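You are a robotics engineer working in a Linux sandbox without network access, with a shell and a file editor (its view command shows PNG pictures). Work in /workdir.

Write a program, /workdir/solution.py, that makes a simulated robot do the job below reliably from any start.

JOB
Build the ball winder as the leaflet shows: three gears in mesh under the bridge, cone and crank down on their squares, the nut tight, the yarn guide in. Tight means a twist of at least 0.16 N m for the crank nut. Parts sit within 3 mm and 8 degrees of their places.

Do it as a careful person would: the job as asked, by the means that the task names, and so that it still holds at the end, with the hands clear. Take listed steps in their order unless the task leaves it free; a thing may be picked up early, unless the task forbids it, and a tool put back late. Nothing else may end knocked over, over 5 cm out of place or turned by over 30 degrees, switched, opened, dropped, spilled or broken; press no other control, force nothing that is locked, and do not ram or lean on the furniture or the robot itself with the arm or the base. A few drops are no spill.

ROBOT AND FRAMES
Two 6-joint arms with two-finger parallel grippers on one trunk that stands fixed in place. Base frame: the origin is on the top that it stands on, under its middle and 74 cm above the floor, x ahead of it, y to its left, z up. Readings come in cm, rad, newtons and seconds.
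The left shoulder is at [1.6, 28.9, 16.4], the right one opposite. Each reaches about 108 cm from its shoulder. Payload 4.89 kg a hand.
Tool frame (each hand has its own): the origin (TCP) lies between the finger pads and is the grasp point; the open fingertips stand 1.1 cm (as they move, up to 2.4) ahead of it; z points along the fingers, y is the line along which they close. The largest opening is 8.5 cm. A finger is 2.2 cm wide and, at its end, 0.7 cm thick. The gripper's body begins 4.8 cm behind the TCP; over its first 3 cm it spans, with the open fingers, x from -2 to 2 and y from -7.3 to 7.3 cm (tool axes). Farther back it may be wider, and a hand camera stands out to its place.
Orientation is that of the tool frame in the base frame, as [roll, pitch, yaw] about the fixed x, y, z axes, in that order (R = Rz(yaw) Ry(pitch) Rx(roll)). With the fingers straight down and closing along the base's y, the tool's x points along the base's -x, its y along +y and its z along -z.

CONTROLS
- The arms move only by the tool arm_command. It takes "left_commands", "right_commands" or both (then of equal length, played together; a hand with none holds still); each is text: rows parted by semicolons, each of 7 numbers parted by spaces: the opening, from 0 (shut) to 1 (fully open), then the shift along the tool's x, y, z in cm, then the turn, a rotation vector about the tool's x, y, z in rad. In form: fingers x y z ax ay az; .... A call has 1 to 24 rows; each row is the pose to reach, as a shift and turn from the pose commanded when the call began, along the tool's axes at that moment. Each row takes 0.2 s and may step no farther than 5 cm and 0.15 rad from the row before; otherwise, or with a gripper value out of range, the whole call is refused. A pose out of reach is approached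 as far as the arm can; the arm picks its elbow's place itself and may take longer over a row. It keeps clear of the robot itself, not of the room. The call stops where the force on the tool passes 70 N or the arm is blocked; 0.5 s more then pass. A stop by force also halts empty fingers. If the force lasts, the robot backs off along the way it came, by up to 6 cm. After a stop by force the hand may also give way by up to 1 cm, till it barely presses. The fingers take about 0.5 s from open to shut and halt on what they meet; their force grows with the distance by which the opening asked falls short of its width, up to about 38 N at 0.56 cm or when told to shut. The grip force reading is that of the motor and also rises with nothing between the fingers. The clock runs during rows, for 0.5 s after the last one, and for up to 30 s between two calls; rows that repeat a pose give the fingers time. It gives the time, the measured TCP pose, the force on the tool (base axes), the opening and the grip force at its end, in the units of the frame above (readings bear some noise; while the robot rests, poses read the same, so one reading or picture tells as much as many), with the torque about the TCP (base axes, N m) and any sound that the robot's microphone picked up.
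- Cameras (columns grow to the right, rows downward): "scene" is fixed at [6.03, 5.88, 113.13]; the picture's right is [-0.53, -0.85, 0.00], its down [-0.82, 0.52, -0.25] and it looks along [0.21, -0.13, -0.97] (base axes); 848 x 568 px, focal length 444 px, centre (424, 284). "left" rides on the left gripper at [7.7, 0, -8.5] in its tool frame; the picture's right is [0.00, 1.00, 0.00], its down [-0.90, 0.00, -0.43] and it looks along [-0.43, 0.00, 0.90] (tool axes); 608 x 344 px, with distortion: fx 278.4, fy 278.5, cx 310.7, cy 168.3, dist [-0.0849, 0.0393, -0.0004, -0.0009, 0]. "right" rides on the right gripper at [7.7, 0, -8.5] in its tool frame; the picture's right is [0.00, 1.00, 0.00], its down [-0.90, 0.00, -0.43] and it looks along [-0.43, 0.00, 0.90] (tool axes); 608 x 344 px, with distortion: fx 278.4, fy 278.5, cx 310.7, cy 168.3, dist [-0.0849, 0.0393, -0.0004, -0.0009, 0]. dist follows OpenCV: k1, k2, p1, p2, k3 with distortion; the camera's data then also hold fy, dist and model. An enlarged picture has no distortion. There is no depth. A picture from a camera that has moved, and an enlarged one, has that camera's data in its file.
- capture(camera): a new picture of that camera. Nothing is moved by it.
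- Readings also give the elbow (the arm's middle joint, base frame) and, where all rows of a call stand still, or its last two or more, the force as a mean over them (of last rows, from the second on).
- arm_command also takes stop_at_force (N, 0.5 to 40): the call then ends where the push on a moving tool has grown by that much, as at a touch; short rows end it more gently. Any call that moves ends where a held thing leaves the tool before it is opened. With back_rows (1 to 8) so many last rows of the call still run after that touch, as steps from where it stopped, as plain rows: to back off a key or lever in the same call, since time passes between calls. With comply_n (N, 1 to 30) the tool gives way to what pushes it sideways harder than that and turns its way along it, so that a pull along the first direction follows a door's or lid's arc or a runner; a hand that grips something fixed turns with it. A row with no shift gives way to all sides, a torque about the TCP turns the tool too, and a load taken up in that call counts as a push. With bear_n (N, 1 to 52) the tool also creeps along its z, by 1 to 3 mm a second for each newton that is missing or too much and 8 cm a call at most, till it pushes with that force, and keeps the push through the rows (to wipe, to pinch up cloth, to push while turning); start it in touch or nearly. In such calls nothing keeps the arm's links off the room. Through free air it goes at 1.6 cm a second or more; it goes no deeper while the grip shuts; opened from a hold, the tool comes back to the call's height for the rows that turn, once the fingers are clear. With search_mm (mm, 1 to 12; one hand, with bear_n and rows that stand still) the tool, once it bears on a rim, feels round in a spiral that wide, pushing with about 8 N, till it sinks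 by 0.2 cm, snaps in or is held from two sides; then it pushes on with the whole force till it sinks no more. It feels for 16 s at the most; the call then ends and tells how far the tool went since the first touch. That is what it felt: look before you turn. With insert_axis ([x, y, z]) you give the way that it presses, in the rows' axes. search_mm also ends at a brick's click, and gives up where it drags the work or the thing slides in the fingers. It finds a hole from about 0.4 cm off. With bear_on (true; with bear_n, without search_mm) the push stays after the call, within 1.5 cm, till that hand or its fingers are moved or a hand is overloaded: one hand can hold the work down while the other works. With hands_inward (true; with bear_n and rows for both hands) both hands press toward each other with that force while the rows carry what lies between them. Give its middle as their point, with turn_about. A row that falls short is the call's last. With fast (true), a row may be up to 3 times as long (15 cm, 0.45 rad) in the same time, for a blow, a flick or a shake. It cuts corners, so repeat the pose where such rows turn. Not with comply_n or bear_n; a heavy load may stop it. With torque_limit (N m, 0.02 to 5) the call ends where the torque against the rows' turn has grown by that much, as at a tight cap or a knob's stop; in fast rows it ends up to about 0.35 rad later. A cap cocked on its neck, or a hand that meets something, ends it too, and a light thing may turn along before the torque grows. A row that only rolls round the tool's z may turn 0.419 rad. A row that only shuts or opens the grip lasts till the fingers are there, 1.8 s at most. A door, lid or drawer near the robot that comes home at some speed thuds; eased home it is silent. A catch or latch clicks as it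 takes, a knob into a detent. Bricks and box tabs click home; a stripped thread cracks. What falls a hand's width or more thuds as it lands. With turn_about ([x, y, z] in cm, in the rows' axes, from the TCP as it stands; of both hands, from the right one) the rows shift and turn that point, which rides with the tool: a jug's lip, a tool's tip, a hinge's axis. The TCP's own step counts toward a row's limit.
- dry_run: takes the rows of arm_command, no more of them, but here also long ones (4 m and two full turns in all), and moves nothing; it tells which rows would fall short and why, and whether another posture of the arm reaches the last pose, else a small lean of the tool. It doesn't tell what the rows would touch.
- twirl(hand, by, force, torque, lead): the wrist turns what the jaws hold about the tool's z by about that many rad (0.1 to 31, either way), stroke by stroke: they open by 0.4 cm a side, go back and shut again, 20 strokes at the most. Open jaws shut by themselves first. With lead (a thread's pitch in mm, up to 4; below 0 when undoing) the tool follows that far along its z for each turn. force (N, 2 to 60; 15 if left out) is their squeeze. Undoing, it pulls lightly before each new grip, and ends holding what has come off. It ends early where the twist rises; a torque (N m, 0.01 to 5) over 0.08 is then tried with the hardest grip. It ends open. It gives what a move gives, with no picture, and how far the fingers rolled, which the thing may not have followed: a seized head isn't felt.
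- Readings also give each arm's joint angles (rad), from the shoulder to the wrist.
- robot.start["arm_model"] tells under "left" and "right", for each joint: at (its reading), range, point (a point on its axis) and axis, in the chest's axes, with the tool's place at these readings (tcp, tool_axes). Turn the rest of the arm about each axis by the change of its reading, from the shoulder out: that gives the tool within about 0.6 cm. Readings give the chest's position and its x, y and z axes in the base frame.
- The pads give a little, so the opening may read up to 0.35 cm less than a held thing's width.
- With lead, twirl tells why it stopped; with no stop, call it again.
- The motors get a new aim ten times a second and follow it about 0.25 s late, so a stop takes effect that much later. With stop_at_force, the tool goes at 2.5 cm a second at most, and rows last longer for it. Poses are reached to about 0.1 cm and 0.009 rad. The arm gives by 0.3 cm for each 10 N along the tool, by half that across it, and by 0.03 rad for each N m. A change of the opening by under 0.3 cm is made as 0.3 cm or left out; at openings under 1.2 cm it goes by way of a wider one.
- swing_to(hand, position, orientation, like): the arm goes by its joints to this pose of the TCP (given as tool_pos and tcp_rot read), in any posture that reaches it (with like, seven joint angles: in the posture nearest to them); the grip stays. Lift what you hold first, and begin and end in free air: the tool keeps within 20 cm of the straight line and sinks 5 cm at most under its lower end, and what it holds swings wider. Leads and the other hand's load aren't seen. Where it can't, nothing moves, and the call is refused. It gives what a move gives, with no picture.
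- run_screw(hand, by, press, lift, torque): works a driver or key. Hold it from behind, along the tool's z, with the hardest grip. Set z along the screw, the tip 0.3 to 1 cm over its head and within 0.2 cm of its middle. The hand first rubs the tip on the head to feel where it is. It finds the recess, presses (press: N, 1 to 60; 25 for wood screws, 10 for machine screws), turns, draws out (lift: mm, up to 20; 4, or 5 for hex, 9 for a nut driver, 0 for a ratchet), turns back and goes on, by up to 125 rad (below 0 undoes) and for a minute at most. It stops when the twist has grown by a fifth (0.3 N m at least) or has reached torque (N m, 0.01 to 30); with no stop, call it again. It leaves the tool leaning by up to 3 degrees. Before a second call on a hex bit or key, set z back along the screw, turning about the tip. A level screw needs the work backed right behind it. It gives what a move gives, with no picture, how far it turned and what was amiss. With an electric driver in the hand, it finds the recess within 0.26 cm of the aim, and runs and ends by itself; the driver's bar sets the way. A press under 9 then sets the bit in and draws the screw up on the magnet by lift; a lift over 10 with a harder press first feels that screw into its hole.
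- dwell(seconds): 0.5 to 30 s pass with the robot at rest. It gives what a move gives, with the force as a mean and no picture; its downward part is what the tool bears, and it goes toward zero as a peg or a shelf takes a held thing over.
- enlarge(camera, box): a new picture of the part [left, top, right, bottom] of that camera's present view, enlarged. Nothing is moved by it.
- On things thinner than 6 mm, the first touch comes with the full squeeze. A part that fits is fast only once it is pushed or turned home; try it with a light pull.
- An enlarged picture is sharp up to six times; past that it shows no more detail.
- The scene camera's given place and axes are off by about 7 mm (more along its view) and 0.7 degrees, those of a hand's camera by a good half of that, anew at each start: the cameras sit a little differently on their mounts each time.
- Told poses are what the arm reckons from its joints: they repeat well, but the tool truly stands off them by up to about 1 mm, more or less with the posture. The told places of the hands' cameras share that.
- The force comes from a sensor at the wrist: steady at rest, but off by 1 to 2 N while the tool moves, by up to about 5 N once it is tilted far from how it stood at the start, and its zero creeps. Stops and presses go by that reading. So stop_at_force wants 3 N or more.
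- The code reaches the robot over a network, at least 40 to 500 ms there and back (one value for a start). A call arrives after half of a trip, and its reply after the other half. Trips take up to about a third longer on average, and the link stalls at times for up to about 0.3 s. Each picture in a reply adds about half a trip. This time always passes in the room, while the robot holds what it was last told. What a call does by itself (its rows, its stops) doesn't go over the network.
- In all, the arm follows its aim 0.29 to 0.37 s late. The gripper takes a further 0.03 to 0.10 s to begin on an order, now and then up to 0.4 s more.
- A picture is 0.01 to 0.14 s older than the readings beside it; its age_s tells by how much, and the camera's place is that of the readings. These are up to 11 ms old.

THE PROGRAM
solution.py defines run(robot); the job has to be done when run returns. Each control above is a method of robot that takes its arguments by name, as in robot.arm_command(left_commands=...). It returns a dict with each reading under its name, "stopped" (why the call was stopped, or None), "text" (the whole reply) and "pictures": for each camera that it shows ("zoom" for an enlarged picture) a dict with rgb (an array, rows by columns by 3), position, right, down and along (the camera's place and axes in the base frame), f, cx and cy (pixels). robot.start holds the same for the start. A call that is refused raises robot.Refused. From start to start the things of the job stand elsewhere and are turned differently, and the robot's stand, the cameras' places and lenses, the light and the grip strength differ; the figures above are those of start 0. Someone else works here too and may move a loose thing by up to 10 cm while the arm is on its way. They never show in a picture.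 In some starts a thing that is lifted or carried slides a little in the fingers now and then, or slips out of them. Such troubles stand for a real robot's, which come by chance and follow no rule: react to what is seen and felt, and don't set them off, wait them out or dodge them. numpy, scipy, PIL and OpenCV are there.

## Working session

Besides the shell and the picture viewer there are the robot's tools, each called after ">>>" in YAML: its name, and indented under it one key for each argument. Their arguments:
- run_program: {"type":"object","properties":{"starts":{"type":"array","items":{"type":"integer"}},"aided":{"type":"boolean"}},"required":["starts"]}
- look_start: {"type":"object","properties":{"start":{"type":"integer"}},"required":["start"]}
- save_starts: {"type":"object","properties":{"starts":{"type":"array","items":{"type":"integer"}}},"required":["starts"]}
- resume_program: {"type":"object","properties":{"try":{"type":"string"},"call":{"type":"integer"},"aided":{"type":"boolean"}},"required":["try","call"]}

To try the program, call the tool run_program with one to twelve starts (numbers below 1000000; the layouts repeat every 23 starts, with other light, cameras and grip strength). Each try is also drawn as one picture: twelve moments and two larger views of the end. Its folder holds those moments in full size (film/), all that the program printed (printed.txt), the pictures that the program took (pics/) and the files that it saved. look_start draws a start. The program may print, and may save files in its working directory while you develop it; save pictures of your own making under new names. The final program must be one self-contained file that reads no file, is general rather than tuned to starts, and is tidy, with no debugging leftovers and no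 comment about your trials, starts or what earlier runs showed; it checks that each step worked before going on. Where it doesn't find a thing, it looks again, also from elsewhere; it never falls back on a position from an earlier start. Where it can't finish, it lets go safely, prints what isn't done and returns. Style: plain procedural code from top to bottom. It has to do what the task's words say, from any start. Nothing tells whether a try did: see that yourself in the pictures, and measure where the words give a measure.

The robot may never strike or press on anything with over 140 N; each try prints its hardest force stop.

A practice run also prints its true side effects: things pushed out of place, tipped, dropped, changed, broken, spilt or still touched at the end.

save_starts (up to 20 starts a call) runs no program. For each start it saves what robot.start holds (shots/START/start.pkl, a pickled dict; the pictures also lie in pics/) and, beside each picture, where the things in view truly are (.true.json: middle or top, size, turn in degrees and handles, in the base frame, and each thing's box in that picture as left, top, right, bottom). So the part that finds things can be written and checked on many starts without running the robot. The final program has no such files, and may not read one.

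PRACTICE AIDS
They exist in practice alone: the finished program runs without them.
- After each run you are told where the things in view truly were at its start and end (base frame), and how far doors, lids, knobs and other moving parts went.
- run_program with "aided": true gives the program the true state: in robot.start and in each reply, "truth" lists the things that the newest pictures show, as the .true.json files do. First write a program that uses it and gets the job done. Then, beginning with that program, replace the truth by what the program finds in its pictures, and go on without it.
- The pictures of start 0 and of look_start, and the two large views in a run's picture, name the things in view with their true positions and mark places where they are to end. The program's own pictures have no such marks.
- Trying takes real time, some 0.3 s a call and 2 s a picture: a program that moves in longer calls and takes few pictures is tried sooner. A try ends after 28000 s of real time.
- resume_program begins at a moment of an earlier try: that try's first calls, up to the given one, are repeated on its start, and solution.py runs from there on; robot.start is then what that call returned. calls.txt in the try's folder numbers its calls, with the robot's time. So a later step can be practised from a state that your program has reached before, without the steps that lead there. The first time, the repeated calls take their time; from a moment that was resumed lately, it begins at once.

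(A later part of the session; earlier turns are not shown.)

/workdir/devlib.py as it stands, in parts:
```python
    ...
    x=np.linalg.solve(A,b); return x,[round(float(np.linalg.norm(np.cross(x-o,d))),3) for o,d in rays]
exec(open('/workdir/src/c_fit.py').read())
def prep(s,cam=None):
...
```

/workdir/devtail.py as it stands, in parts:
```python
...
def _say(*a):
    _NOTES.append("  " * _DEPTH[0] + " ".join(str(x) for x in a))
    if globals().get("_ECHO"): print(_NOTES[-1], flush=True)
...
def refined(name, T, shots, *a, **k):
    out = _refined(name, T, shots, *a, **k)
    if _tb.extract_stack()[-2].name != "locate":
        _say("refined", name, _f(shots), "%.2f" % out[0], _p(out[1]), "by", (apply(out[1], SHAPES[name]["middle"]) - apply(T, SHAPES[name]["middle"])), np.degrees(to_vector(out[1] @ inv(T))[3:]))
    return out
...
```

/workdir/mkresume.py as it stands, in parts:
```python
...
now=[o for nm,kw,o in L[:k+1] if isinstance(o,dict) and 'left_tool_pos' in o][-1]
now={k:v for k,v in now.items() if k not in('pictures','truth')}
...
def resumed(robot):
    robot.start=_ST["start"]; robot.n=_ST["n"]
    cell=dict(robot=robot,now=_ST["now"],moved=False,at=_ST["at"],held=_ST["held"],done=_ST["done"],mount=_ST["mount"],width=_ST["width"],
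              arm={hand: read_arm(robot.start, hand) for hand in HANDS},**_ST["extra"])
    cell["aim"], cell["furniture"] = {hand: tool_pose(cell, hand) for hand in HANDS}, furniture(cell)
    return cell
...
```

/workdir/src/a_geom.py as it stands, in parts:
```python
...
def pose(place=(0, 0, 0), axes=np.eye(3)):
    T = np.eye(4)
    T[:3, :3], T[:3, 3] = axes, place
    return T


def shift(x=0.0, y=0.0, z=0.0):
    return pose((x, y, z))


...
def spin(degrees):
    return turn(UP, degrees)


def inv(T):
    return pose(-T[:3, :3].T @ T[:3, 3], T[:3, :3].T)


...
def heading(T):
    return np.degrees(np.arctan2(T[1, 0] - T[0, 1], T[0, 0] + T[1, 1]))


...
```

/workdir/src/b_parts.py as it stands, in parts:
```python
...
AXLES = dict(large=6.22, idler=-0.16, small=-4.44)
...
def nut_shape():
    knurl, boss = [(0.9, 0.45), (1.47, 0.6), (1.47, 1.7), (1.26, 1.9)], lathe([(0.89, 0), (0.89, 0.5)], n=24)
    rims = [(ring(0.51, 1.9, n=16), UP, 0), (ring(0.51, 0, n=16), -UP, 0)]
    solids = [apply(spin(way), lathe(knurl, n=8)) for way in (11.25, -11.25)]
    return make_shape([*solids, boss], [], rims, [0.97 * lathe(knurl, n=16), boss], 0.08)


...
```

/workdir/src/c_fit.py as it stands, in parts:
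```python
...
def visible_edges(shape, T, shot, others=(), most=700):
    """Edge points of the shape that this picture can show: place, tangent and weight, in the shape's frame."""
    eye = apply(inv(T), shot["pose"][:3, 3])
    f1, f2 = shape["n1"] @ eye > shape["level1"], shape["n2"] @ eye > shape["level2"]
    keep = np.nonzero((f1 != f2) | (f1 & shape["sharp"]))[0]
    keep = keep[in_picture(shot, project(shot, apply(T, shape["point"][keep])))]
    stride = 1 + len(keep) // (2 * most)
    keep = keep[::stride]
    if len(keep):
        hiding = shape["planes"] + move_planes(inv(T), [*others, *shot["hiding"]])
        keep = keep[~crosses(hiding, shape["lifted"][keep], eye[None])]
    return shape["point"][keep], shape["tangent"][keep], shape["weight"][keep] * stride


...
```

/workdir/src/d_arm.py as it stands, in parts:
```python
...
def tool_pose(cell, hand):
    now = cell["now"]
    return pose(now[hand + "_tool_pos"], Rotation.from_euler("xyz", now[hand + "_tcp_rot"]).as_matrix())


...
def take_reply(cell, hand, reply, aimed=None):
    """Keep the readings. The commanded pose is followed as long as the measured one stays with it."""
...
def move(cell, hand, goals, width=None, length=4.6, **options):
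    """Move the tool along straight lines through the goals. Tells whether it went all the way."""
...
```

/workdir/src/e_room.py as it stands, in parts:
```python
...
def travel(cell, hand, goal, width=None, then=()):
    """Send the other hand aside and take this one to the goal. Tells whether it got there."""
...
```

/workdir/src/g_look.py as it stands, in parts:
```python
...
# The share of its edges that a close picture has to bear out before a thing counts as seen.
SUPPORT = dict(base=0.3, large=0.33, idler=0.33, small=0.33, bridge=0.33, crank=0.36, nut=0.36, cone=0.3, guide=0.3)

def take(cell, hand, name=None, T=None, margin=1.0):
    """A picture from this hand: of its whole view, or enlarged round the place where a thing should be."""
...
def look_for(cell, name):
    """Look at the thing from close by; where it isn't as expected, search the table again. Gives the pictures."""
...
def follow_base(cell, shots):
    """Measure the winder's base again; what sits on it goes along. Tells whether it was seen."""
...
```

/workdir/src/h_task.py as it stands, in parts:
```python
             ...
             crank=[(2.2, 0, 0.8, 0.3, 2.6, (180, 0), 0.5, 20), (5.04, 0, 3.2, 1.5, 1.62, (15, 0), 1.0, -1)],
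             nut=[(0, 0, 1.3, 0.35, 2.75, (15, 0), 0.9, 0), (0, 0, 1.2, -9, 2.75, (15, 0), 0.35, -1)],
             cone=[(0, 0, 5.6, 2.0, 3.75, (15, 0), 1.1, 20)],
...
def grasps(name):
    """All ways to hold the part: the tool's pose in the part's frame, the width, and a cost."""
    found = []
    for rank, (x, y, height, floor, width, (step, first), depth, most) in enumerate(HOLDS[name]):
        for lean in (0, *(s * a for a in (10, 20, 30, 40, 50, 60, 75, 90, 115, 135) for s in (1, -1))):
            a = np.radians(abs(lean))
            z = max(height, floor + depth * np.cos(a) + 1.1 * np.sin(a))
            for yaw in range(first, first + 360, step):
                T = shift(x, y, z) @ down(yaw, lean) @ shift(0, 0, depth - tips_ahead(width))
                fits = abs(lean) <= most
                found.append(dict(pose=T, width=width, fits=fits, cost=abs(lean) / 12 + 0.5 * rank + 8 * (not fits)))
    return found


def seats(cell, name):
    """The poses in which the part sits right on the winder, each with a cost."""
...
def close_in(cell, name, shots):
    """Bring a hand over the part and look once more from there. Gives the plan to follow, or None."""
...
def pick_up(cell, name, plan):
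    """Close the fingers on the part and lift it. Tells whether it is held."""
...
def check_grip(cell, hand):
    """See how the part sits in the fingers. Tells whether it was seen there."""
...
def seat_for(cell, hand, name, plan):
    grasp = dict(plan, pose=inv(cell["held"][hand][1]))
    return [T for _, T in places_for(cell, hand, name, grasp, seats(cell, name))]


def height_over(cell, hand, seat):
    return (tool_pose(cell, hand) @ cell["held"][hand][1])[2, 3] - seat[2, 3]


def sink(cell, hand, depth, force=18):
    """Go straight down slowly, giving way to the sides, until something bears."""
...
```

View /workdir/v/a.png

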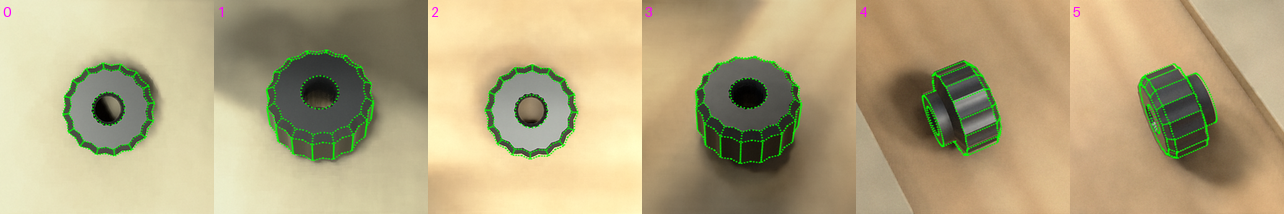

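```bash
cd /workdir && sed -i 's/(1.47, 0.6), (1.47, 1.7), (1.26, 1.9)/(1.45, 0.58), (1.45, 1.7), (1.245, 1.9)/' src/b_parts.py && python3 - <<'EOF'
p='src/c_fit.py'; s=open(p).read()
s=s.replace('''shape["weight"][keep] * stride''','''(shape["weight"] * np.where(f1 & f2, 0.5, 1.0))[keep] * stride''')
open(p,'w').write(s)
p='src/h_task.py'; s=open(p).read()
s=s.replace("nut=[(0, 0, 1.3, 0.35, 2.75, (15, 0), 0.9, 0), (0, 0, 1.2, -9, 2.75, (15, 0), 0.35, -1)]","nut=[(0, 0, 1.3, 0.35, 2.82, (22.5, 0), 0.9, 0), (0, 0, 1.2, -9, 2.82, (22.5, 0), 0.35, -1)]")
s=s.replace("for yaw in range(first, first + 360, step)","for yaw in np.arange(first, first + 360, step)")
open(p,'w').write(s)
EOF
sed -i 's/nut=0.36/nut=0.3/' src/g_look.py
cat > x1.py <<'EOF'
def run(robot):
    cell=resumed(robot)
    shots=look_for(cell,"nut"); plan=close_in(cell,"nut",shots); pick_up(cell,"nut",plan)
    hand=plan["hand"]
    seat=seat_for(cell,hand,"nut",plan)[0]
    travel(cell,hand,shift(0,0,1.5)@seat@inv(cell["held"][hand][1]))
    follow_base(cell,[take(cell,hand)]); check_grip(cell,hand)
EOF
python3 mkresume.py runs/014_start8 2 x1.py
```

```text
resume runs/014_start8 call 213 held {} done ['large', 'idler', 'small', 'bridge', 'crank']
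```

>>> resume_program:
  try: "014_start8"
  call: 213
  aided: true

```text
start 8: the program ran to its end; ended at 306 s after 17 calls; force stops 0; side effects: bw nut is still touched; picture: runs/015_start8/film.png
truly, at the start (base frame, cm): large gear middle [29.8, 29.0, 3.3], turned -148.0 degrees; idler gear middle [43.8, 25.5, 2.1], turned 45.0 degrees; small gear middle [48.8, 2.2, 3.3], turned 123.0 degrees; gear bridge middle [39.2, -3.0, 2.2], turned -90.0 degrees; winding cone middle [42.2, -23.0, 4.9], turned 177.0 degrees; winder crank middle [30.1, -42.6, 3.1], turned -55.0 degrees; yarn guide middle [33.7, -34.0, 6.5], turned -90.0 degrees; crank nut middle [10.0, -5.6, 1.0], turned 66.0 degrees; ball winder leaflet middle [63.5, -3.0, 13.3], turned -90.0 degrees; winder project board middle [35.7, -3.0, 1.4], turned -90.0 degrees; winder base middle [27.7, -3.0, 4.7], turned -90.0 degrees
truly, at the end (base frame, cm): large gear middle [27.7, 3.2, 4.7], turned 180.0 degrees; idler gear middle [27.7, -3.2, 3.5], turned 0.0 degrees; small gear middle [27.7, -7.4, 4.7], turned 89.0 degrees; gear bridge middle [27.7, -1.1, 5.4], turned -90.0 degrees; winder crank middle [27.7, 5.6, 8.1], turned 90.0 degrees; crank nut middle [27.8, 3.3, 10.6], turned -4.0 degrees; winder base middle [27.7, -3.0, 4.7], turned -90.0 degrees; winder project board middle [35.7, -3.0, 1.4], turned -90.0 degrees; ball winder leaflet middle [63.5, -3.0, 13.3], turned -90.0 degrees
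cpu 2 s, pictures 4
```

```bash
cd /workdir && cat runs/015_start8/notes.txt | cut -c1-250; tail -1 runs/015_start8/calls.txt
```

```text
> look_for  nut #213 t=0
  = locate  nut [pic0] (44.79 -3.05 0.85 h0.1 t1.1) -> [0.78 (44.80 -3.07 1.00 h11.2 t0.4)]  
< look_for  -> [pic0]  
> close_in  nut [pic0] #217 t=291
  refined nut [pic0 pic1] 0.61 (44.77 -3.06 0.96 h11.3 t0.6) by [-0.01  0.01 -0.04] [0.35 0.74 0.02]
< close_in  -> plan[right direct=True cost=0.1 w=4.6/6.8 G=(-0.00 -0.00 2.79 h22.5 t0.0)]  
> pick_up  nut plan[right direct=True cost=0.1 w=4.6/6.8 G=(-0.00 -0.00 2.79 h22.5 t0.0)] #221 t=295
  #223 t=299 arm_command {'stop_at_force': 8} [44.82, -3.08, 3.79] F [-0.4, -0.3, 0.3] M [0.03, -0.07, 0.0] w 4.61 | None []
< pick_up  -> True  
= follow_base  [pic2] -> True (27.70 -3.02 -0.02 h0.2 t0.0) sup 0.76 
refined nut [pic3] 0.57 (27.80 3.24 9.77 h29.8 t0.7) by [-0.02 -0.05  0.03] [-0.26 -0.59 -0.21]
230 306.1 s enlarge
```

```bash
cd /workdir && cat > x1.py <<'EOF'
def show(cell,hand,label,seat):
    r=cell["now"]; T=tool_pose(cell,hand)@GR[0]
    _say("***",label,"t=%.1f"%r["time"],"nut",T[:3,3].round(2),"off",(T[:3,3]-seat[:3,3]).round(2),"F",r[hand+"_ft_force"],"M",r[hand+"_moment"],"w",r[hand+"_width"],"j6",r[hand+"_joint angles"][6])
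GR=[None]
def run(robot):
    cell=resumed(robot); hand="right"
    check_grip(cell,hand); GR[0]=cell["held"][hand][1]
    tool=cell["aim"][hand]; now=tool@GR[0]
    seat=cell["at"]["base"]@shift(0,AXLES["large"],8.5)
    goal=pose(seat[:3,3]-(now[:3,3]-tool[:3,3]),tool[:3,:3])
    move(cell,hand,[shift(0,0,0.5)@goal],length=0.5); show(cell,hand,"above",seat)
    for k in range(10):
        move(cell,hand,[shift(0,0,0.1-0.1*k)@goal]); show(cell,hand,"down",seat)
        if cell["now"][hand+"_ft_force"][2]>4: break
    for k in range(6):
        move(cell,hand,[cell["aim"][hand]@spin(25)],bear_n=5,comply_n=2); show(cell,hand,"turn",seat)
    for k in range(6):
        take_reply(cell,hand,robot.twirl(hand=hand,by=6.28,lead=1.25,torque=0.25,force=15)); show(cell,hand,"twirl",seat)
        s=take(cell,hand,"nut",tool_pose(cell,hand)@GR[0],1.5)
        refined("nut",tool_pose(cell,hand)@GR[0],[s],())
        if cell["now"]["stopped"] or "tight" in cell["now"]["text"]: break
    move(cell,hand,[shift(0,0,6)@cell["aim"][hand]],8.5,length=1)
    follow_base(cell,[take(cell,hand)])
EOF
python3 mkresume.py runs/015_start8 3 x1.py
```

```text
resume runs/015_start8 call 230 held {'right': 'nut'} done ['large', 'idler', 'small', 'bridge', 'crank']
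```

>>> resume_program:
  try: "015_start8"
  call: 230
  aided: true

```text
start 8: the program ran to its end; ended at 513 s after 37 calls; force stops 0; side effects: none; picture: runs/016_start8/film.png
truly, at the start (base frame, cm): large gear middle [29.8, 29.0, 3.3], turned -148.0 degrees; idler gear middle [43.8, 25.5, 2.1], turned 45.0 degrees; small gear middle [48.8, 2.2, 3.3], turned 123.0 degrees; gear bridge middle [39.2, -3.0, 2.2], turned -90.0 degrees; winding cone middle [42.2, -23.0, 4.9], turned 177.0 degrees; winder crank middle [30.1, -42.6, 3.1], turned -55.0 degrees; yarn guide middle [33.7, -34.0, 6.5], turned -90.0 degrees; crank nut middle [10.0, -5.6, 1.0], turned 66.0 degrees; ball winder leaflet middle [63.5, -3.0, 13.3], turned -90.0 degrees; winder project board middle [35.7, -3.0, 1.4], turned -90.0 degrees; winder base middle [27.7, -3.0, 4.7], turned -90.0 degrees
truly, at the end (base frame, cm): large gear middle [27.5, 3.2, 4.7], turned -180.0 degrees; idler gear middle [27.6, -3.1, 3.5], turned 1.0 degrees; small gear middle [27.6, -7.4, 4.7], turned 90.0 degrees; gear bridge middle [27.5, -1.1, 5.4], turned -89.0 degrees; winding cone middle [42.2, -23.0, 4.9], turned 177.0 degrees; winder crank middle [27.5, 5.6, 8.1], turned 90.0 degrees; crank nut middle [27.5, 3.2, 8.1], turned 5.0 degrees; winder base middle [27.6, -3.0, 4.7], turned -89.0 degrees; winder project board middle [35.7, -3.0, 1.4], turned -90.0 degrees; ball winder leaflet middle [63.5, -3.0, 13.3], turned -90.0 degrees
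cpu 1 s, pictures 8
```

```bash
cd /workdir && grep -v "arm_command {'bear" runs/016_start8/notes.txt | cut -c1-520
```

```text
refined nut [pic0] 0.57 (27.79 3.23 9.78 h29.8 t0.8) by [-0.03 -0.06  0.04] [-0.28 -0.61 -0.21]
*** above t=307.7 nut [27.69  3.17  8.99] off [ 0.01 -0.03  0.51] F [0.0, -0.2, 0.7] M [0.03, -0.01, 0.0] w 2.76 j6 -0.063
*** down t=308.7 nut [27.69  3.15  8.56] off [ 0.01 -0.05  0.08] F [-0.1, -0.2, 0.2] M [0.01, -0.03, 0.0] w 2.76 j6 -0.063
*** down t=309.6 nut [27.69  3.15  8.47] off [ 0.01 -0.05 -0.01] F [0.0, -0.3, 0.3] M [0.04, -0.01, 0.0] w 2.76 j6 -0.063
*** down t=310.6 nut [27.71  3.21  8.37] off [ 0.03  0.01 -0.11] F [-0.3, -0.4, 0.1] M [0.0, -0.04, 0.0] w 2.76 j6 -0.061
*** down t=311.6 nut [27.72  3.24  8.27] off [ 0.04  0.04 -0.21] F [-0.4, -0.5, 0.8] M [0.04, -0.07, 0.01] w 2.76 j6 -0.061
*** down t=312.6 nut [27.68  3.21  8.24] off [ 0.01  0.01 -0.24] F [1.6, -1.6, 0.6] M [-0.03, -0.1, 0.01] w 2.76 j6 -0.059
*** down t=313.6 nut [27.67  3.19  8.13] off [-0.01 -0.01 -0.35] F [0.0, -0.6, 0.3] M [0.01, -0.09, 0.01] w 2.76 j6 -0.061
*** down t=314.6 nut [27.66  3.19  8.06] off [-0.02 -0.01 -0.42] F [-0.9, -1.4, 3.1] M [0.07, -0.04, -0.01] w 2.76 j6 -0.063
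*** down t=315.6 nut [27.66  3.19  8.06] off [-0.02 -0.01 -0.42] F [-1.2, -2.0, 5.6] M [0.05, -0.03, 0.01] w 2.76 j6 -0.063
*** turn t=317.2 nut [27.63  3.2   8.05] off [-0.05  0.   -0.43] F [-0.6, -1.3, 3.1] M [-0.01, -0.04, 0.04] w 2.76 j6 0.372
*** turn t=318.8 nut [27.62  3.22  8.04] off [-0.06  0.02 -0.44] F [-1.1, -1.9, 5.8] M [0.01, 0.0, 0.02] w 2.76 j6 0.808
*** turn t=320.4 nut [27.62  3.25  8.03] off [-0.06  0.05 -0.45] F [-0.8, -1.8, 6.0] M [-0.05, 0.03, 0.03] w 2.76 j6 1.244
*** turn t=322.1 nut [27.62  3.27  8.02] off [-0.06  0.07 -0.46] F [-1.2, -2.2, 5.8] M [0.04, -0.04, 0.01] w 2.76 j6 1.677
*** turn t=323.6 nut [27.64  3.29  8.02] off [-0.04  0.09 -0.46] F [-0.7, -1.4, 3.1] M [0.02, -0.02, 0.02] w 2.76 j6 2.115
*** turn t=325.2 nut [27.66  3.3   8.01] off [-0.02  0.1  -0.47] F [-0.8, -1.3, 3.1] M [0.04, -0.05, 0.03] w 2.76 j6 2.552
#247 t=353 twirl {'hand': 'right', 'by': 6.28, 'lead': 1.25, 'torque': 0.25, 'force': 15} [27.65, 3.29, 10.63] F [0.2, -0.3, 0.0] M [0.04, 0.03, 0.02] w 4.15 | None ['fingers rolled: 6.283', 'strokes: 3']
*** twirl t=353.1 nut [27.63  3.38  7.89] off [-0.04  0.18 -0.59] F [0.2, -0.3, 0.0] M [0.04, 0.03, 0.02] w 4.15 j6 2.541
refined nut [pic1] 0.74 (27.69 3.21 7.87 h-119.4 t0.3) by [ 0.05 -0.17 -0.02] [ 0.06 -0.66 -0.01]
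#250 t=382 twirl {'hand': 'right', 'by': 6.28, 'lead': 1.25, 'torque': 0.25, 'force': 15} [27.64, 3.22, 10.54] F [-0.1, 0.1, 0.4] M [-0.03, -0.02, 0.0] w 4.15 | None ['fingers rolled: 6.283', 'strokes: 3']
*** twirl t=382.4 nut [27.65  3.29  7.8 ] off [-0.03  0.09 -0.68] F [-0.1, 0.1, 0.4] M [-0.03, -0.02, 0.0] w 4.15 j6 2.536
refined nut [pic2] 0.72 (27.65 3.21 7.75 h-119.2 t0.3) by [-0.   -0.09 -0.05] [ 0.4  -0.15 -0.26]
#253 t=412 twirl {'hand': 'right', 'by': 6.28, 'lead': 1.25, 'torque': 0.25, 'force': 15} [27.63, 3.22, 10.49] F [-0.2, -0.6, 0.3] M [0.07, -0.05, -0.01] w 4.15 | None ['fingers rolled: 6.283', 'strokes: 3']
*** twirl t=412.2 nut [27.61  3.28  7.75] off [-0.07  0.08 -0.73] F [-0.2, -0.6, 0.3] M [0.07, -0.05, -0.01] w 4.15 j6 2.531
refined nut [pic3] 0.71 (27.65 3.19 7.61 h-119.2 t0.3) by [ 0.02 -0.1  -0.14] [ 0.59 -0.74 -0.51]
#256 t=442 twirl {'hand': 'right', 'by': 6.28, 'lead': 1.25, 'torque': 0.25, 'force': 15} [27.6, 3.25, 10.33] F [-0.1, -0.1, 0.6] M [0.01, -0.02, -0.01] w 4.15 | None ['fingers rolled: 6.283', 'strokes: 3']
*** twirl t=442.0 nut [27.56  3.31  7.59] off [-0.11  0.11 -0.89] F [-0.1, -0.1, 0.6] M [0.01, -0.02, -0.01] w 4.15 j6 2.524
refined nut [pic4] 0.71 (27.62 3.19 7.50 h-119.5 t0.3) by [ 0.03 -0.13 -0.08] [ 0.57 -1.09 -1.  ]
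#259 t=472 twirl {'hand': 'right', 'by': 6.28, 'lead': 1.25, 'torque': 0.25, 'force': 15} [27.57, 3.23, 10.28] F [0.0, -0.6, 0.4] M [0.08, -0.01, -0.01] w 4.15 | None ['fingers rolled: 6.283', 'strokes: 3']
*** twirl t=471.8 nut [27.54  3.31  7.54] off [-0.13  0.11 -0.94] F [0.0, -0.6, 0.4] M [0.08, -0.01, -0.01] w 4.15 j6 2.519
refined nut [pic5] 0.69 (27.60 3.20 7.39 h-119.3 t0.3) by [ 0.04 -0.12 -0.15] [ 0.15 -0.88 -1.19]
#262 t=508 twirl {'hand': 'right', 'by': 6.28, 'lead': 1.25, 'torque': 0.25, 'force': 15} [27.59, 3.25, 10.27] F [-0.1, -0.3, 0.8] M [0.03, -0.03, -0.01] w 4.15 | the twist at the wrist rose to the torque asked for ['fingers rolled: 3.421', 'strokes: 4', 'stopped: the twist at the wrist rose to the torque asked for']
*** twirl t=507.8 nut [27.54  3.2   7.53] off [-0.14 -0.   -0.95] F [-0.1, -0.3, 0.8] M [0.03, -0.03, -0.01] w 4.15 j6 0.166
refined nut [pic6] 0.61 (27.48 3.18 7.33 h16.9 t0.2) by [-0.05 -0.02 -0.2 ] [0.22 0.47 0.28]
= follow_base  [pic7] -> True (27.62 -3.01 -0.02 h0.7 t0.0) sup 0.87 
```

```bash
cd /workdir && cat > x1.py <<'EOF'
def show(cell,hand,label):
    r=cell["now"]
    _say("***",label,"t=%.1f"%r["time"],r[hand+"_tool_pos"],"F",r[hand+"_ft_force"],"M",r[hand+"_moment"],"w",r[hand+"_width"],"j6",r[hand+"_joint angles"][6],[l for l in r["text"].split("\n") if "sound" in l or "heard" in l])
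def run(robot):
    cell=resumed(robot); hand="right"; cell["held"]={}; cell["width"][hand]=4.15
    s=take(cell,hand); show(cell,hand,"open")
    move(cell,hand,[cell["aim"][hand]],0.0); show(cell,hand,"shut")
    move(cell,hand,[cell["aim"][hand]]*3,comply_n=1); show(cell,hand,"relaxed")
    T=cell["aim"][hand]
    for k in range(1,13):
        move(cell,hand,[T@spin(1.5*k)]*3); show(cell,hand,"turn %.1f"%(1.5*k))
        if k%4==0: follow_base(cell,[take(cell,hand)])
    for k in range(11,-8,-2):
        move(cell,hand,[T@spin(1.5*k)]*3); show(cell,hand,"turn %.1f"%(1.5*k))
    follow_base(cell,[take(cell,hand)])
    move(cell,hand,[cell["aim"][hand]],4.2)
EOF
python3 mkresume.py runs/016_start8 6 x1.py
```

```text
resume runs/016_start8 call 264 held {'right': 'nut'} done ['large', 'idler', 'small', 'bridge', 'crank']
```

>>> resume_program:
  try: "016_start8"
  call: 264
  aided: true

```text
start 8: the program ran to its end; ended at 550 s after 34 calls; force stops 0; side effects: none; picture: runs/017_start8/film.png
truly, at the start (base frame, cm): large gear middle [29.8, 29.0, 3.3], turned -148.0 degrees; idler gear middle [43.8, 25.5, 2.1], turned 45.0 degrees; small gear middle [48.8, 2.2, 3.3], turned 123.0 degrees; gear bridge middle [39.2, -3.0, 2.2], turned -90.0 degrees; winding cone middle [42.2, -23.0, 4.9], turned 177.0 degrees; winder crank middle [30.1, -42.6, 3.1], turned -55.0 degrees; yarn guide middle [33.7, -34.0, 6.5], turned -90.0 degrees; crank nut middle [10.0, -5.6, 1.0], turned 66.0 degrees; ball winder leaflet middle [63.5, -3.0, 13.3], turned -90.0 degrees; winder project board middle [35.7, -3.0, 1.4], turned -90.0 degrees; winder base middle [27.7, -3.0, 4.7], turned -90.0 degrees
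truly, at the end (base frame, cm): large gear middle [27.5, 3.2, 4.7], turned -180.0 degrees; idler gear middle [27.6, -3.1, 3.5], turned 1.0 degrees; small gear middle [27.6, -7.4, 4.7], turned 90.0 degrees; gear bridge middle [27.5, -1.1, 5.4], turned -89.0 degrees; winder crank middle [27.5, 5.6, 8.1], turned 90.0 degrees; crank nut middle [27.5, 3.2, 8.1], turned 15.0 degrees; winder base middle [27.6, -3.0, 4.7], turned -89.0 degrees; winder project board middle [35.7, -3.0, 1.4], turned -90.0 degrees; ball winder leaflet middle [63.5, -3.0, 13.3], turned -90.0 degrees
cpu 1 s, pictures 5
```

```bash
cd /workdir && grep -v "arm_command {'" runs/017_start8/notes.txt | cut -c1-220
```

```text
*** open t=508.9 [27.59, 3.25, 10.27] F [-0.1, -0.1, 0.6] M [0.0, -0.01, 0.0] w 4.15 j6 0.166 []
*** shut t=510.6 [27.59, 3.24, 10.27] F [-0.6, -0.8, 1.1] M [0.06, -0.03, 0.01] w 2.76 j6 0.166 []
*** relaxed t=512.0 [27.59, 3.24, 10.27] F [-0.7, -0.6, 1.4] M [0.04, -0.03, 0.0] w 2.76 j6 0.166 []
*** turn 1.5 t=513.4 [27.59, 3.24, 10.27] F [-0.1, -0.4, 0.1] M [0.04, -0.1, 0.22] w 2.76 j6 0.187 []
*** turn 3.0 t=514.8 [27.59, 3.25, 10.27] F [-0.1, -0.4, 0.6] M [0.06, -0.07, 0.24] w 2.76 j6 0.216 []
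*** turn 4.5 t=516.2 [27.6, 3.24, 10.27] F [0.5, -0.8, 1.2] M [0.06, -0.08, 0.23] w 2.76 j6 0.241 []
*** turn 6.0 t=517.6 [27.61, 3.24, 10.27] F [0.0, -0.6, 1.0] M [0.0, -0.03, 0.26] w 2.76 j6 0.267 []
= follow_base  [pic1] -> True (27.60 -3.03 -0.03 h0.7 t0.0) sup 0.69 
*** turn 7.5 t=520.4 [27.6, 3.23, 10.27] F [0.0, -0.1, 0.6] M [-0.08, -0.01, 0.24] w 2.76 j6 0.293 []
*** turn 9.0 t=521.8 [27.6, 3.24, 10.27] F [-0.1, 0.0, 0.8] M [-0.05, -0.06, 0.22] w 2.76 j6 0.326 []
*** turn 10.5 t=523.2 [27.6, 3.23, 10.27] F [-0.1, -0.1, 0.7] M [-0.13, -0.09, 0.23] w 2.76 j6 0.349 []
*** turn 12.0 t=524.6 [27.61, 3.23, 10.27] F [-0.2, -0.3, 0.4] M [-0.06, -0.17, 0.28] w 2.76 j6 0.377 []
= follow_base  [pic2] -> True (27.60 -3.02 -0.04 h0.7 t0.0) sup 0.75 
*** turn 13.5 t=527.3 [27.6, 3.24, 10.27] F [2.4, -1.9, 0.6] M [-0.09, -0.2, 0.23] w 2.76 j6 0.401 []
*** turn 15.0 t=528.7 [27.59, 3.23, 10.27] F [0.0, -0.2, 0.6] M [-0.09, -0.07, 0.29] w 2.76 j6 0.428 []
*** turn 16.5 t=530.1 [27.59, 3.22, 10.27] F [2.0, -1.5, 0.7] M [-0.11, -0.15, 0.28] w 2.81 j6 0.454 []
*** turn 18.0 t=531.5 [27.61, 3.24, 10.26] F [2.7, -2.1, 0.3] M [-0.04, -0.09, 0.29] w 2.81 j6 0.483 []
= follow_base  [pic3] -> True (27.65 -3.02 -0.05 h0.8 t0.0) sup 0.75 
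*** turn 16.5 t=534.3 [27.59, 3.23, 10.28] F [2.5, -1.6, 0.6] M [-0.15, -0.18, -0.14] w 2.81 j6 0.471 []
*** turn 13.5 t=535.7 [27.55, 3.21, 10.28] F [-1.2, -4.7, 1.0] M [-0.04, -0.04, -0.17] w 2.76 j6 0.403 []
*** turn 10.5 t=537.1 [27.6, 3.24, 10.28] F [-1.2, -4.1, 1.3] M [-0.02, -0.01, -0.26] w 2.76 j6 0.351 []
*** turn 7.5 t=538.5 [27.59, 3.24, 10.28] F [-0.9, -4.0, 1.2] M [0.0, -0.05, -0.26] w 2.76 j6 0.298 []
*** turn 4.5 t=539.9 [27.6, 3.26, 10.28] F [-0.7, -4.0, 0.4] M [0.05, -0.01, -0.13] w 2.71 j6 0.239 []
*** turn 1.5 t=541.3 [27.6, 3.25, 10.28] F [-0.1, -1.0, 0.7] M [0.13, -0.01, -0.29] w 2.76 j6 0.192 []
*** turn -1.5 t=542.7 [27.59, 3.25, 10.28] F [0.1, 0.4, 0.7] M [0.0, 0.1, -0.21] w 2.76 j6 0.141 []
*** turn -4.5 t=544.1 [27.59, 3.26, 10.28] F [-0.1, -0.2, 0.6] M [0.03, -0.01, -0.21] w 2.76 j6 0.089 []
*** turn -7.5 t=545.5 [27.58, 3.26, 10.28] F [-0.5, -0.5, 0.8] M [0.06, -0.05, -0.2] w 2.76 j6 0.037 []
*** turn -10.5 t=546.9 [27.58, 3.26, 10.28] F [-0.5, -0.4, 0.6] M [0.07, -0.08, -0.15] w 2.76 j6 -0.019 []
= follow_base  [pic4] -> True (27.56 -2.99 -0.05 h0.9 t0.0) sup 0.74 
```

```bash
cd /workdir && cat > x1.py <<'EOF'
def show(cell,hand,label):
    r=cell["now"]
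    _say("***",label,r[hand+"_tool_pos"],"F",r[hand+"_ft_force"],"M",r[hand+"_moment"],"w",r[hand+"_width"],[l for l in r["text"].split("\n") if not l.startswith(("left","right","time","chest"))])
def run(robot):
    cell=resumed(robot); hand="right"; cell["held"]={}; cell["width"][hand]=4.15
    move(cell,hand,[cell["aim"][hand]],0.0); show(cell,hand,"shut")
    T=cell["aim"][hand]
    for k in range(1,15):
        move(cell,hand,[T@spin(8*k-6),T@spin(8*k-4),T@spin(8*k-2)]+[T@spin(8*k)]*3); show(cell,hand,"turn %.1f"%(8*k))
        if k%2==0: follow_base(cell,[take(cell,hand)])
    move(cell,hand,[cell["aim"][hand]],4.2)
EOF
python3 mkresume.py runs/016_start8 6 x1.py
```

```text
resume runs/016_start8 call 264 held {'right': 'nut'} done ['large', 'idler', 'small', 'bridge', 'crank']
```

>>> resume_program:
  try: "016_start8"
  call: 264
  aided: true

```text
start 8: the program ran to its end; ended at 550 s after 30 calls; force stops 0; side effects: none; picture: runs/018_start8/film.png
truly, at the start (base frame, cm): large gear middle [29.8, 29.0, 3.3], turned -148.0 degrees; idler gear middle [43.8, 25.5, 2.1], turned 45.0 degrees; small gear middle [48.8, 2.2, 3.3], turned 123.0 degrees; gear bridge middle [39.2, -3.0, 2.2], turned -90.0 degrees; winding cone middle [42.2, -23.0, 4.9], turned 177.0 degrees; winder crank middle [30.1, -42.6, 3.1], turned -55.0 degrees; yarn guide middle [33.7, -34.0, 6.5], turned -90.0 degrees; crank nut middle [10.0, -5.6, 1.0], turned 66.0 degrees; ball winder leaflet middle [63.5, -3.0, 13.3], turned -90.0 degrees; winder project board middle [35.7, -3.0, 1.4], turned -90.0 degrees; winder base middle [27.7, -3.0, 4.7], turned -90.0 degrees
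truly, at the end (base frame, cm): large gear middle [27.5, 3.3, 4.7], turned -180.0 degrees; idler gear middle [27.6, -3.1, 3.5], turned 1.0 degrees; small gear middle [27.6, -7.3, 4.7], turned 90.0 degrees; gear bridge middle [27.5, -1.1, 5.4], turned -89.0 degrees; winder crank middle [27.5, 5.6, 8.1], turned 90.0 degrees; crank nut middle [27.5, 3.2, 8.1], turned -4.0 degrees; winder base middle [27.6, -3.0, 4.7], turned -89.0 degrees; winder project board middle [35.7, -3.0, 1.4], turned -90.0 degrees; ball winder leaflet middle [63.5, -3.0, 13.3], turned -90.0 degrees
cpu 1 s, pictures 7
```

```bash
cd /workdir && grep -v "arm_command {'" runs/018_start8/notes.txt | cut -c1-220
```

```text
*** shut [27.58, 3.23, 10.27] F [-0.4, -0.4, 1.2] M [0.01, 0.0, 0.0] w 2.76 []
*** turn 8.0 [27.59, 3.23, 10.27] F [-0.1, -0.7, 0.7] M [0.02, -0.05, 0.24] w 2.76 []
*** turn 16.0 [27.6, 3.23, 10.27] F [0.7, -0.8, 0.7] M [0.11, -0.04, 0.31] w 2.81 []
= follow_base  [pic0] -> True (27.63 -3.00 -0.03 h0.7 t0.0) sup 0.75 
*** turn 24.0 [27.61, 3.21, 10.26] F [0.3, -0.7, 0.8] M [0.02, -0.03, 0.21] w 2.81 []
*** turn 32.0 [27.6, 3.2, 10.27] F [0.1, -1.3, 0.8] M [0.01, -0.09, 0.32] w 2.76 []
= follow_base  [pic1] -> True (27.66 -3.02 -0.04 h0.8 t0.0) sup 0.72 
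*** turn 40.0 [27.57, 3.2, 10.26] F [1.1, -5.2, 1.9] M [-0.15, -0.06, 0.28] w 2.81 []
*** turn 48.0 [27.57, 3.2, 10.26] F [1.2, -5.2, 1.1] M [0.04, -0.05, 0.18] w 2.81 []
= follow_base  [pic2] -> True (27.65 -3.01 -0.04 h0.8 t0.0) sup 0.79 
*** turn 56.0 [27.56, 3.18, 10.25] F [-0.6, -3.2, 1.9] M [-0.08, -0.05, 0.22] w 2.76 []
*** turn 64.0 [27.55, 3.2, 10.24] F [-0.5, -7.2, 2.0] M [-0.1, -0.03, 0.28] w 2.81 []
= follow_base  [pic3] -> True (27.66 -3.01 -0.03 h0.8 t0.0) sup 0.80 
*** turn 72.0 [27.59, 3.18, 10.23] F [1.4, -8.0, 0.6] M [-0.06, 0.02, 0.17] w 2.76 []
*** turn 80.0 [27.54, 3.22, 10.23] F [-1.7, -5.6, 0.6] M [-0.07, -0.07, 0.36] w 2.76 []
= follow_base  [pic4] -> True (27.60 -3.04 -0.03 h0.8 t0.0) sup 0.71 
*** turn 88.0 [27.53, 3.26, 10.22] F [-2.1, -6.6, 0.3] M [0.0, 0.03, 0.25] w 2.81 []
*** turn 96.0 [27.52, 3.27, 10.22] F [-1.8, -4.4, 0.6] M [-0.1, 0.04, 0.18] w 2.76 []
= follow_base  [pic5] -> True (27.58 -2.97 -0.03 h0.8 t0.0) sup 0.79 
*** turn 104.0 [27.51, 3.3, 10.25] F [-4.3, -5.5, -0.4] M [0.04, -0.01, 0.33] w 2.76 []
*** turn 112.0 [27.52, 3.32, 10.26] F [-4.8, -4.2, 0.1] M [0.03, -0.05, 0.24] w 2.81 []
= follow_base  [pic6] -> True (27.60 -2.98 -0.03 h0.7 t0.0) sup 0.82 
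```

```bash
cd /workdir && cat > x1.py <<'EOF'
def show(cell,hand,label,seat):
    r=cell["now"]; T=tool_pose(cell,hand)@cell["held"][hand][1]
    _say("***",label,"t=%.1f"%r["time"],"off",(T[:3,3]-seat[:3,3]).round(2),"h%.0f"%heading(T),"F",r[hand+"_ft_force"],"M",r[hand+"_moment"],"w",r[hand+"_width"],"j6",r[hand+"_joint angles"][6])
def run(robot):
    cell=resumed(robot); hand="right"; cell["held"]={}; cell["width"][hand]=8.5
    cell["at"]["nut"]=cell["at"]["base"]@shift(0,AXLES["large"],7.25); cell["done"].append("nut")
    shots=look_for(cell,"cone"); plan=close_in(cell,"cone",shots); pick_up(cell,"cone",plan)
    hand=plan["hand"]
    seat=seat_for(cell,hand,"cone",plan)[0]
    travel(cell,hand,shift(0,0,2.4)@seat@inv(cell["held"][hand][1]))
    follow_base(cell,[take(cell,hand)]); check_grip(cell,hand)
    now=tool_pose(cell,hand)@cell["held"][hand][1]
    seat=min((T for _, T in seats(cell, "cone")), key=lambda T: abs(heading(inv(now) @ T)))
    for first in (0,-25,-50):
        goal=seat@spin(first)@inv(cell["held"][hand][1])
        move(cell,hand,[shift(0,0,1.7)@goal],length=0.5)
        sink(cell,hand,1.9,4); show(cell,hand,"touch",seat)
        for k in range(12):
            if height_over(cell,hand,seat)<0.3: break
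            move(cell,hand,[cell["aim"][hand]@spin(a) for a in (2,4,6,8,10)],bear_n=6,comply_n=2); show(cell,hand,"turn",seat)
        move(cell,hand,[shift(0,0,2.4)@cell["aim"][hand]],length=0.3)
        take(cell,hand)
EOF
python3 mkresume.py runs/016_start8 7 x1.py; sed -i '/^_trace("height_over"/d' devtail.py;  python3 mkresume.py runs/016_start8 7 x1.py
```

```text
resume runs/016_start8 call 267 held {'right': 'nut'} done ['large', 'idler', 'small', 'bridge', 'crank']
resume runs/016_start8 call 267 held {'right': 'nut'} done ['large', 'idler', 'small', 'bridge', 'crank']
```

>>> resume_program:
  try: "016_start8"
  call: 267
  aided: true

```text
start 8: the program ran to its end; ended at 568 s after 39 calls; force stops 0; side effects: bw cone is still touched; picture: runs/019_start8/film.png
truly, at the start (base frame, cm): large gear middle [29.8, 29.0, 3.3], turned -148.0 degrees; idler gear middle [43.8, 25.5, 2.1], turned 45.0 degrees; small gear middle [48.8, 2.2, 3.3], turned 123.0 degrees; gear bridge middle [39.2, -3.0, 2.2], turned -90.0 degrees; winding cone middle [42.2, -23.0, 4.9], turned 177.0 degrees; winder crank middle [30.1, -42.6, 3.1], turned -55.0 degrees; yarn guide middle [33.7, -34.0, 6.5], turned -90.0 degrees; crank nut middle [10.0, -5.6, 1.0], turned 66.0 degrees; ball winder leaflet middle [63.5, -3.0, 13.3], turned -90.0 degrees; winder project board middle [35.7, -3.0, 1.4], turned -90.0 degrees; winder base middle [27.7, -3.0, 4.7], turned -90.0 degrees
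truly, at the end (base frame, cm): large gear middle [27.5, 3.2, 4.7], turned 177.0 degrees; idler gear middle [27.6, -3.1, 3.5], turned 9.0 degrees; gear bridge middle [27.5, -1.1, 5.4], turned -89.0 degrees; winding cone middle [27.7, -7.4, 12.3], turned 162.0 degrees; winder crank middle [27.5, 5.6, 8.1], turned 89.0 degrees; yarn guide middle [33.7, -34.0, 6.5], turned -90.0 degrees; crank nut middle [27.5, 3.2, 8.1], turned 5.0 degrees; winder base middle [27.6, -3.0, 4.7], turned -89.0 degrees; winder project board middle [35.7, -3.0, 1.4], turned -90.0 degrees; ball winder leaflet middle [63.5, -3.0, 13.3], turned -90.0 degrees
cpu 2 s, pictures 7
```

```bash
cd /workdir && grep -v "arm_command {'" runs/019_start8/notes.txt | cut -c1-220
```

```text
> look_for  cone #267 t=0
  = locate  cone [pic0] (42.23 -22.97 0.90 h0.0 t0.0) -> [0.78 (42.23 -22.99 1.05 h-2.7 t0.2)]  
< look_for  -> [pic0]  
> close_in  cone [pic0] #271 t=516
  refined cone [pic0 pic1] 0.68 (42.23 -23.00 0.99 h-3.2 t0.2) by [-0.   -0.02 -0.06] [ 0.01 -0.04 -0.44]
< close_in  -> plan[right direct=True cost=0.1 w=5.5/7.8 G=(-0.00 -0.00 6.80 h15.0 t0.0)]  
> pick_up  cone plan[right direct=True cost=0.1 w=5.5/7.8 G=(-0.00 -0.00 6.80 h15.0 t0.0)] #275 t=520
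< pick_up  -> True  
= follow_base  [pic2] -> True (27.56 -3.02 -0.02 h0.8 t0.0) sup 0.68 
refined cone [pic3] 0.66 (27.69 -7.47 8.41 h29.6 t0.1) by [-0.04 -0.06  0.03] [ 0.02 -0.08 -0.56]
*** touch t=535.5 off [0.04 0.04 1.22] h31 F [-0.6, -0.4, 1.0] M [0.04, -0.08, 0.01] w 3.77 j6 -0.129
*** turn t=537.3 off [0.09 0.04 1.21] h21 F [0.7, -1.4, 5.7] M [0.0, -0.04, 0.01] w 3.77 j6 0.047
*** turn t=539.1 off [-0.05  0.01  1.06] h11 F [-0.3, 0.0, 2.6] M [0.06, -0.02, 0.0] w 3.77 j6 0.22
*** turn t=540.9 off [-0.05  0.03  0.85] h1 F [-0.6, -0.5, 0.2] M [0.06, -0.11, 0.0] w 3.77 j6 0.394
*** turn t=542.8 off [-0.02  0.03  0.06] h-9 F [-0.2, -0.4, 0.4] M [0.04, -0.01, -0.02] w 3.77 j6 0.571
*** touch t=549.8 off [0.02 0.03 1.07] h6 F [-0.5, -0.4, 1.2] M [0.05, 0.0, 0.0] w 3.77 j6 0.305
*** turn t=551.6 off [0.04 0.03 0.97] h-4 F [-0.6, -0.3, 2.9] M [0.03, -0.06, -0.01] w 3.77 j6 0.483
*** turn t=553.4 off [-0.02  0.04  0.33] h-14 F [-0.4, -0.4, 0.4] M [0.06, -0.04, 0.02] w 3.77 j6 0.651
*** turn t=555.4 off [-0.    0.12  0.05] h-24 F [-1.3, -1.1, 6.3] M [0.03, -0.03, 0.0] w 3.77 j6 0.829
*** touch t=563.8 off [0.05 0.05 0.01] h-19 F [-0.1, -0.3, 1.3] M [-0.01, 0.01, 0.0] w 3.77 j6 0.742
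```

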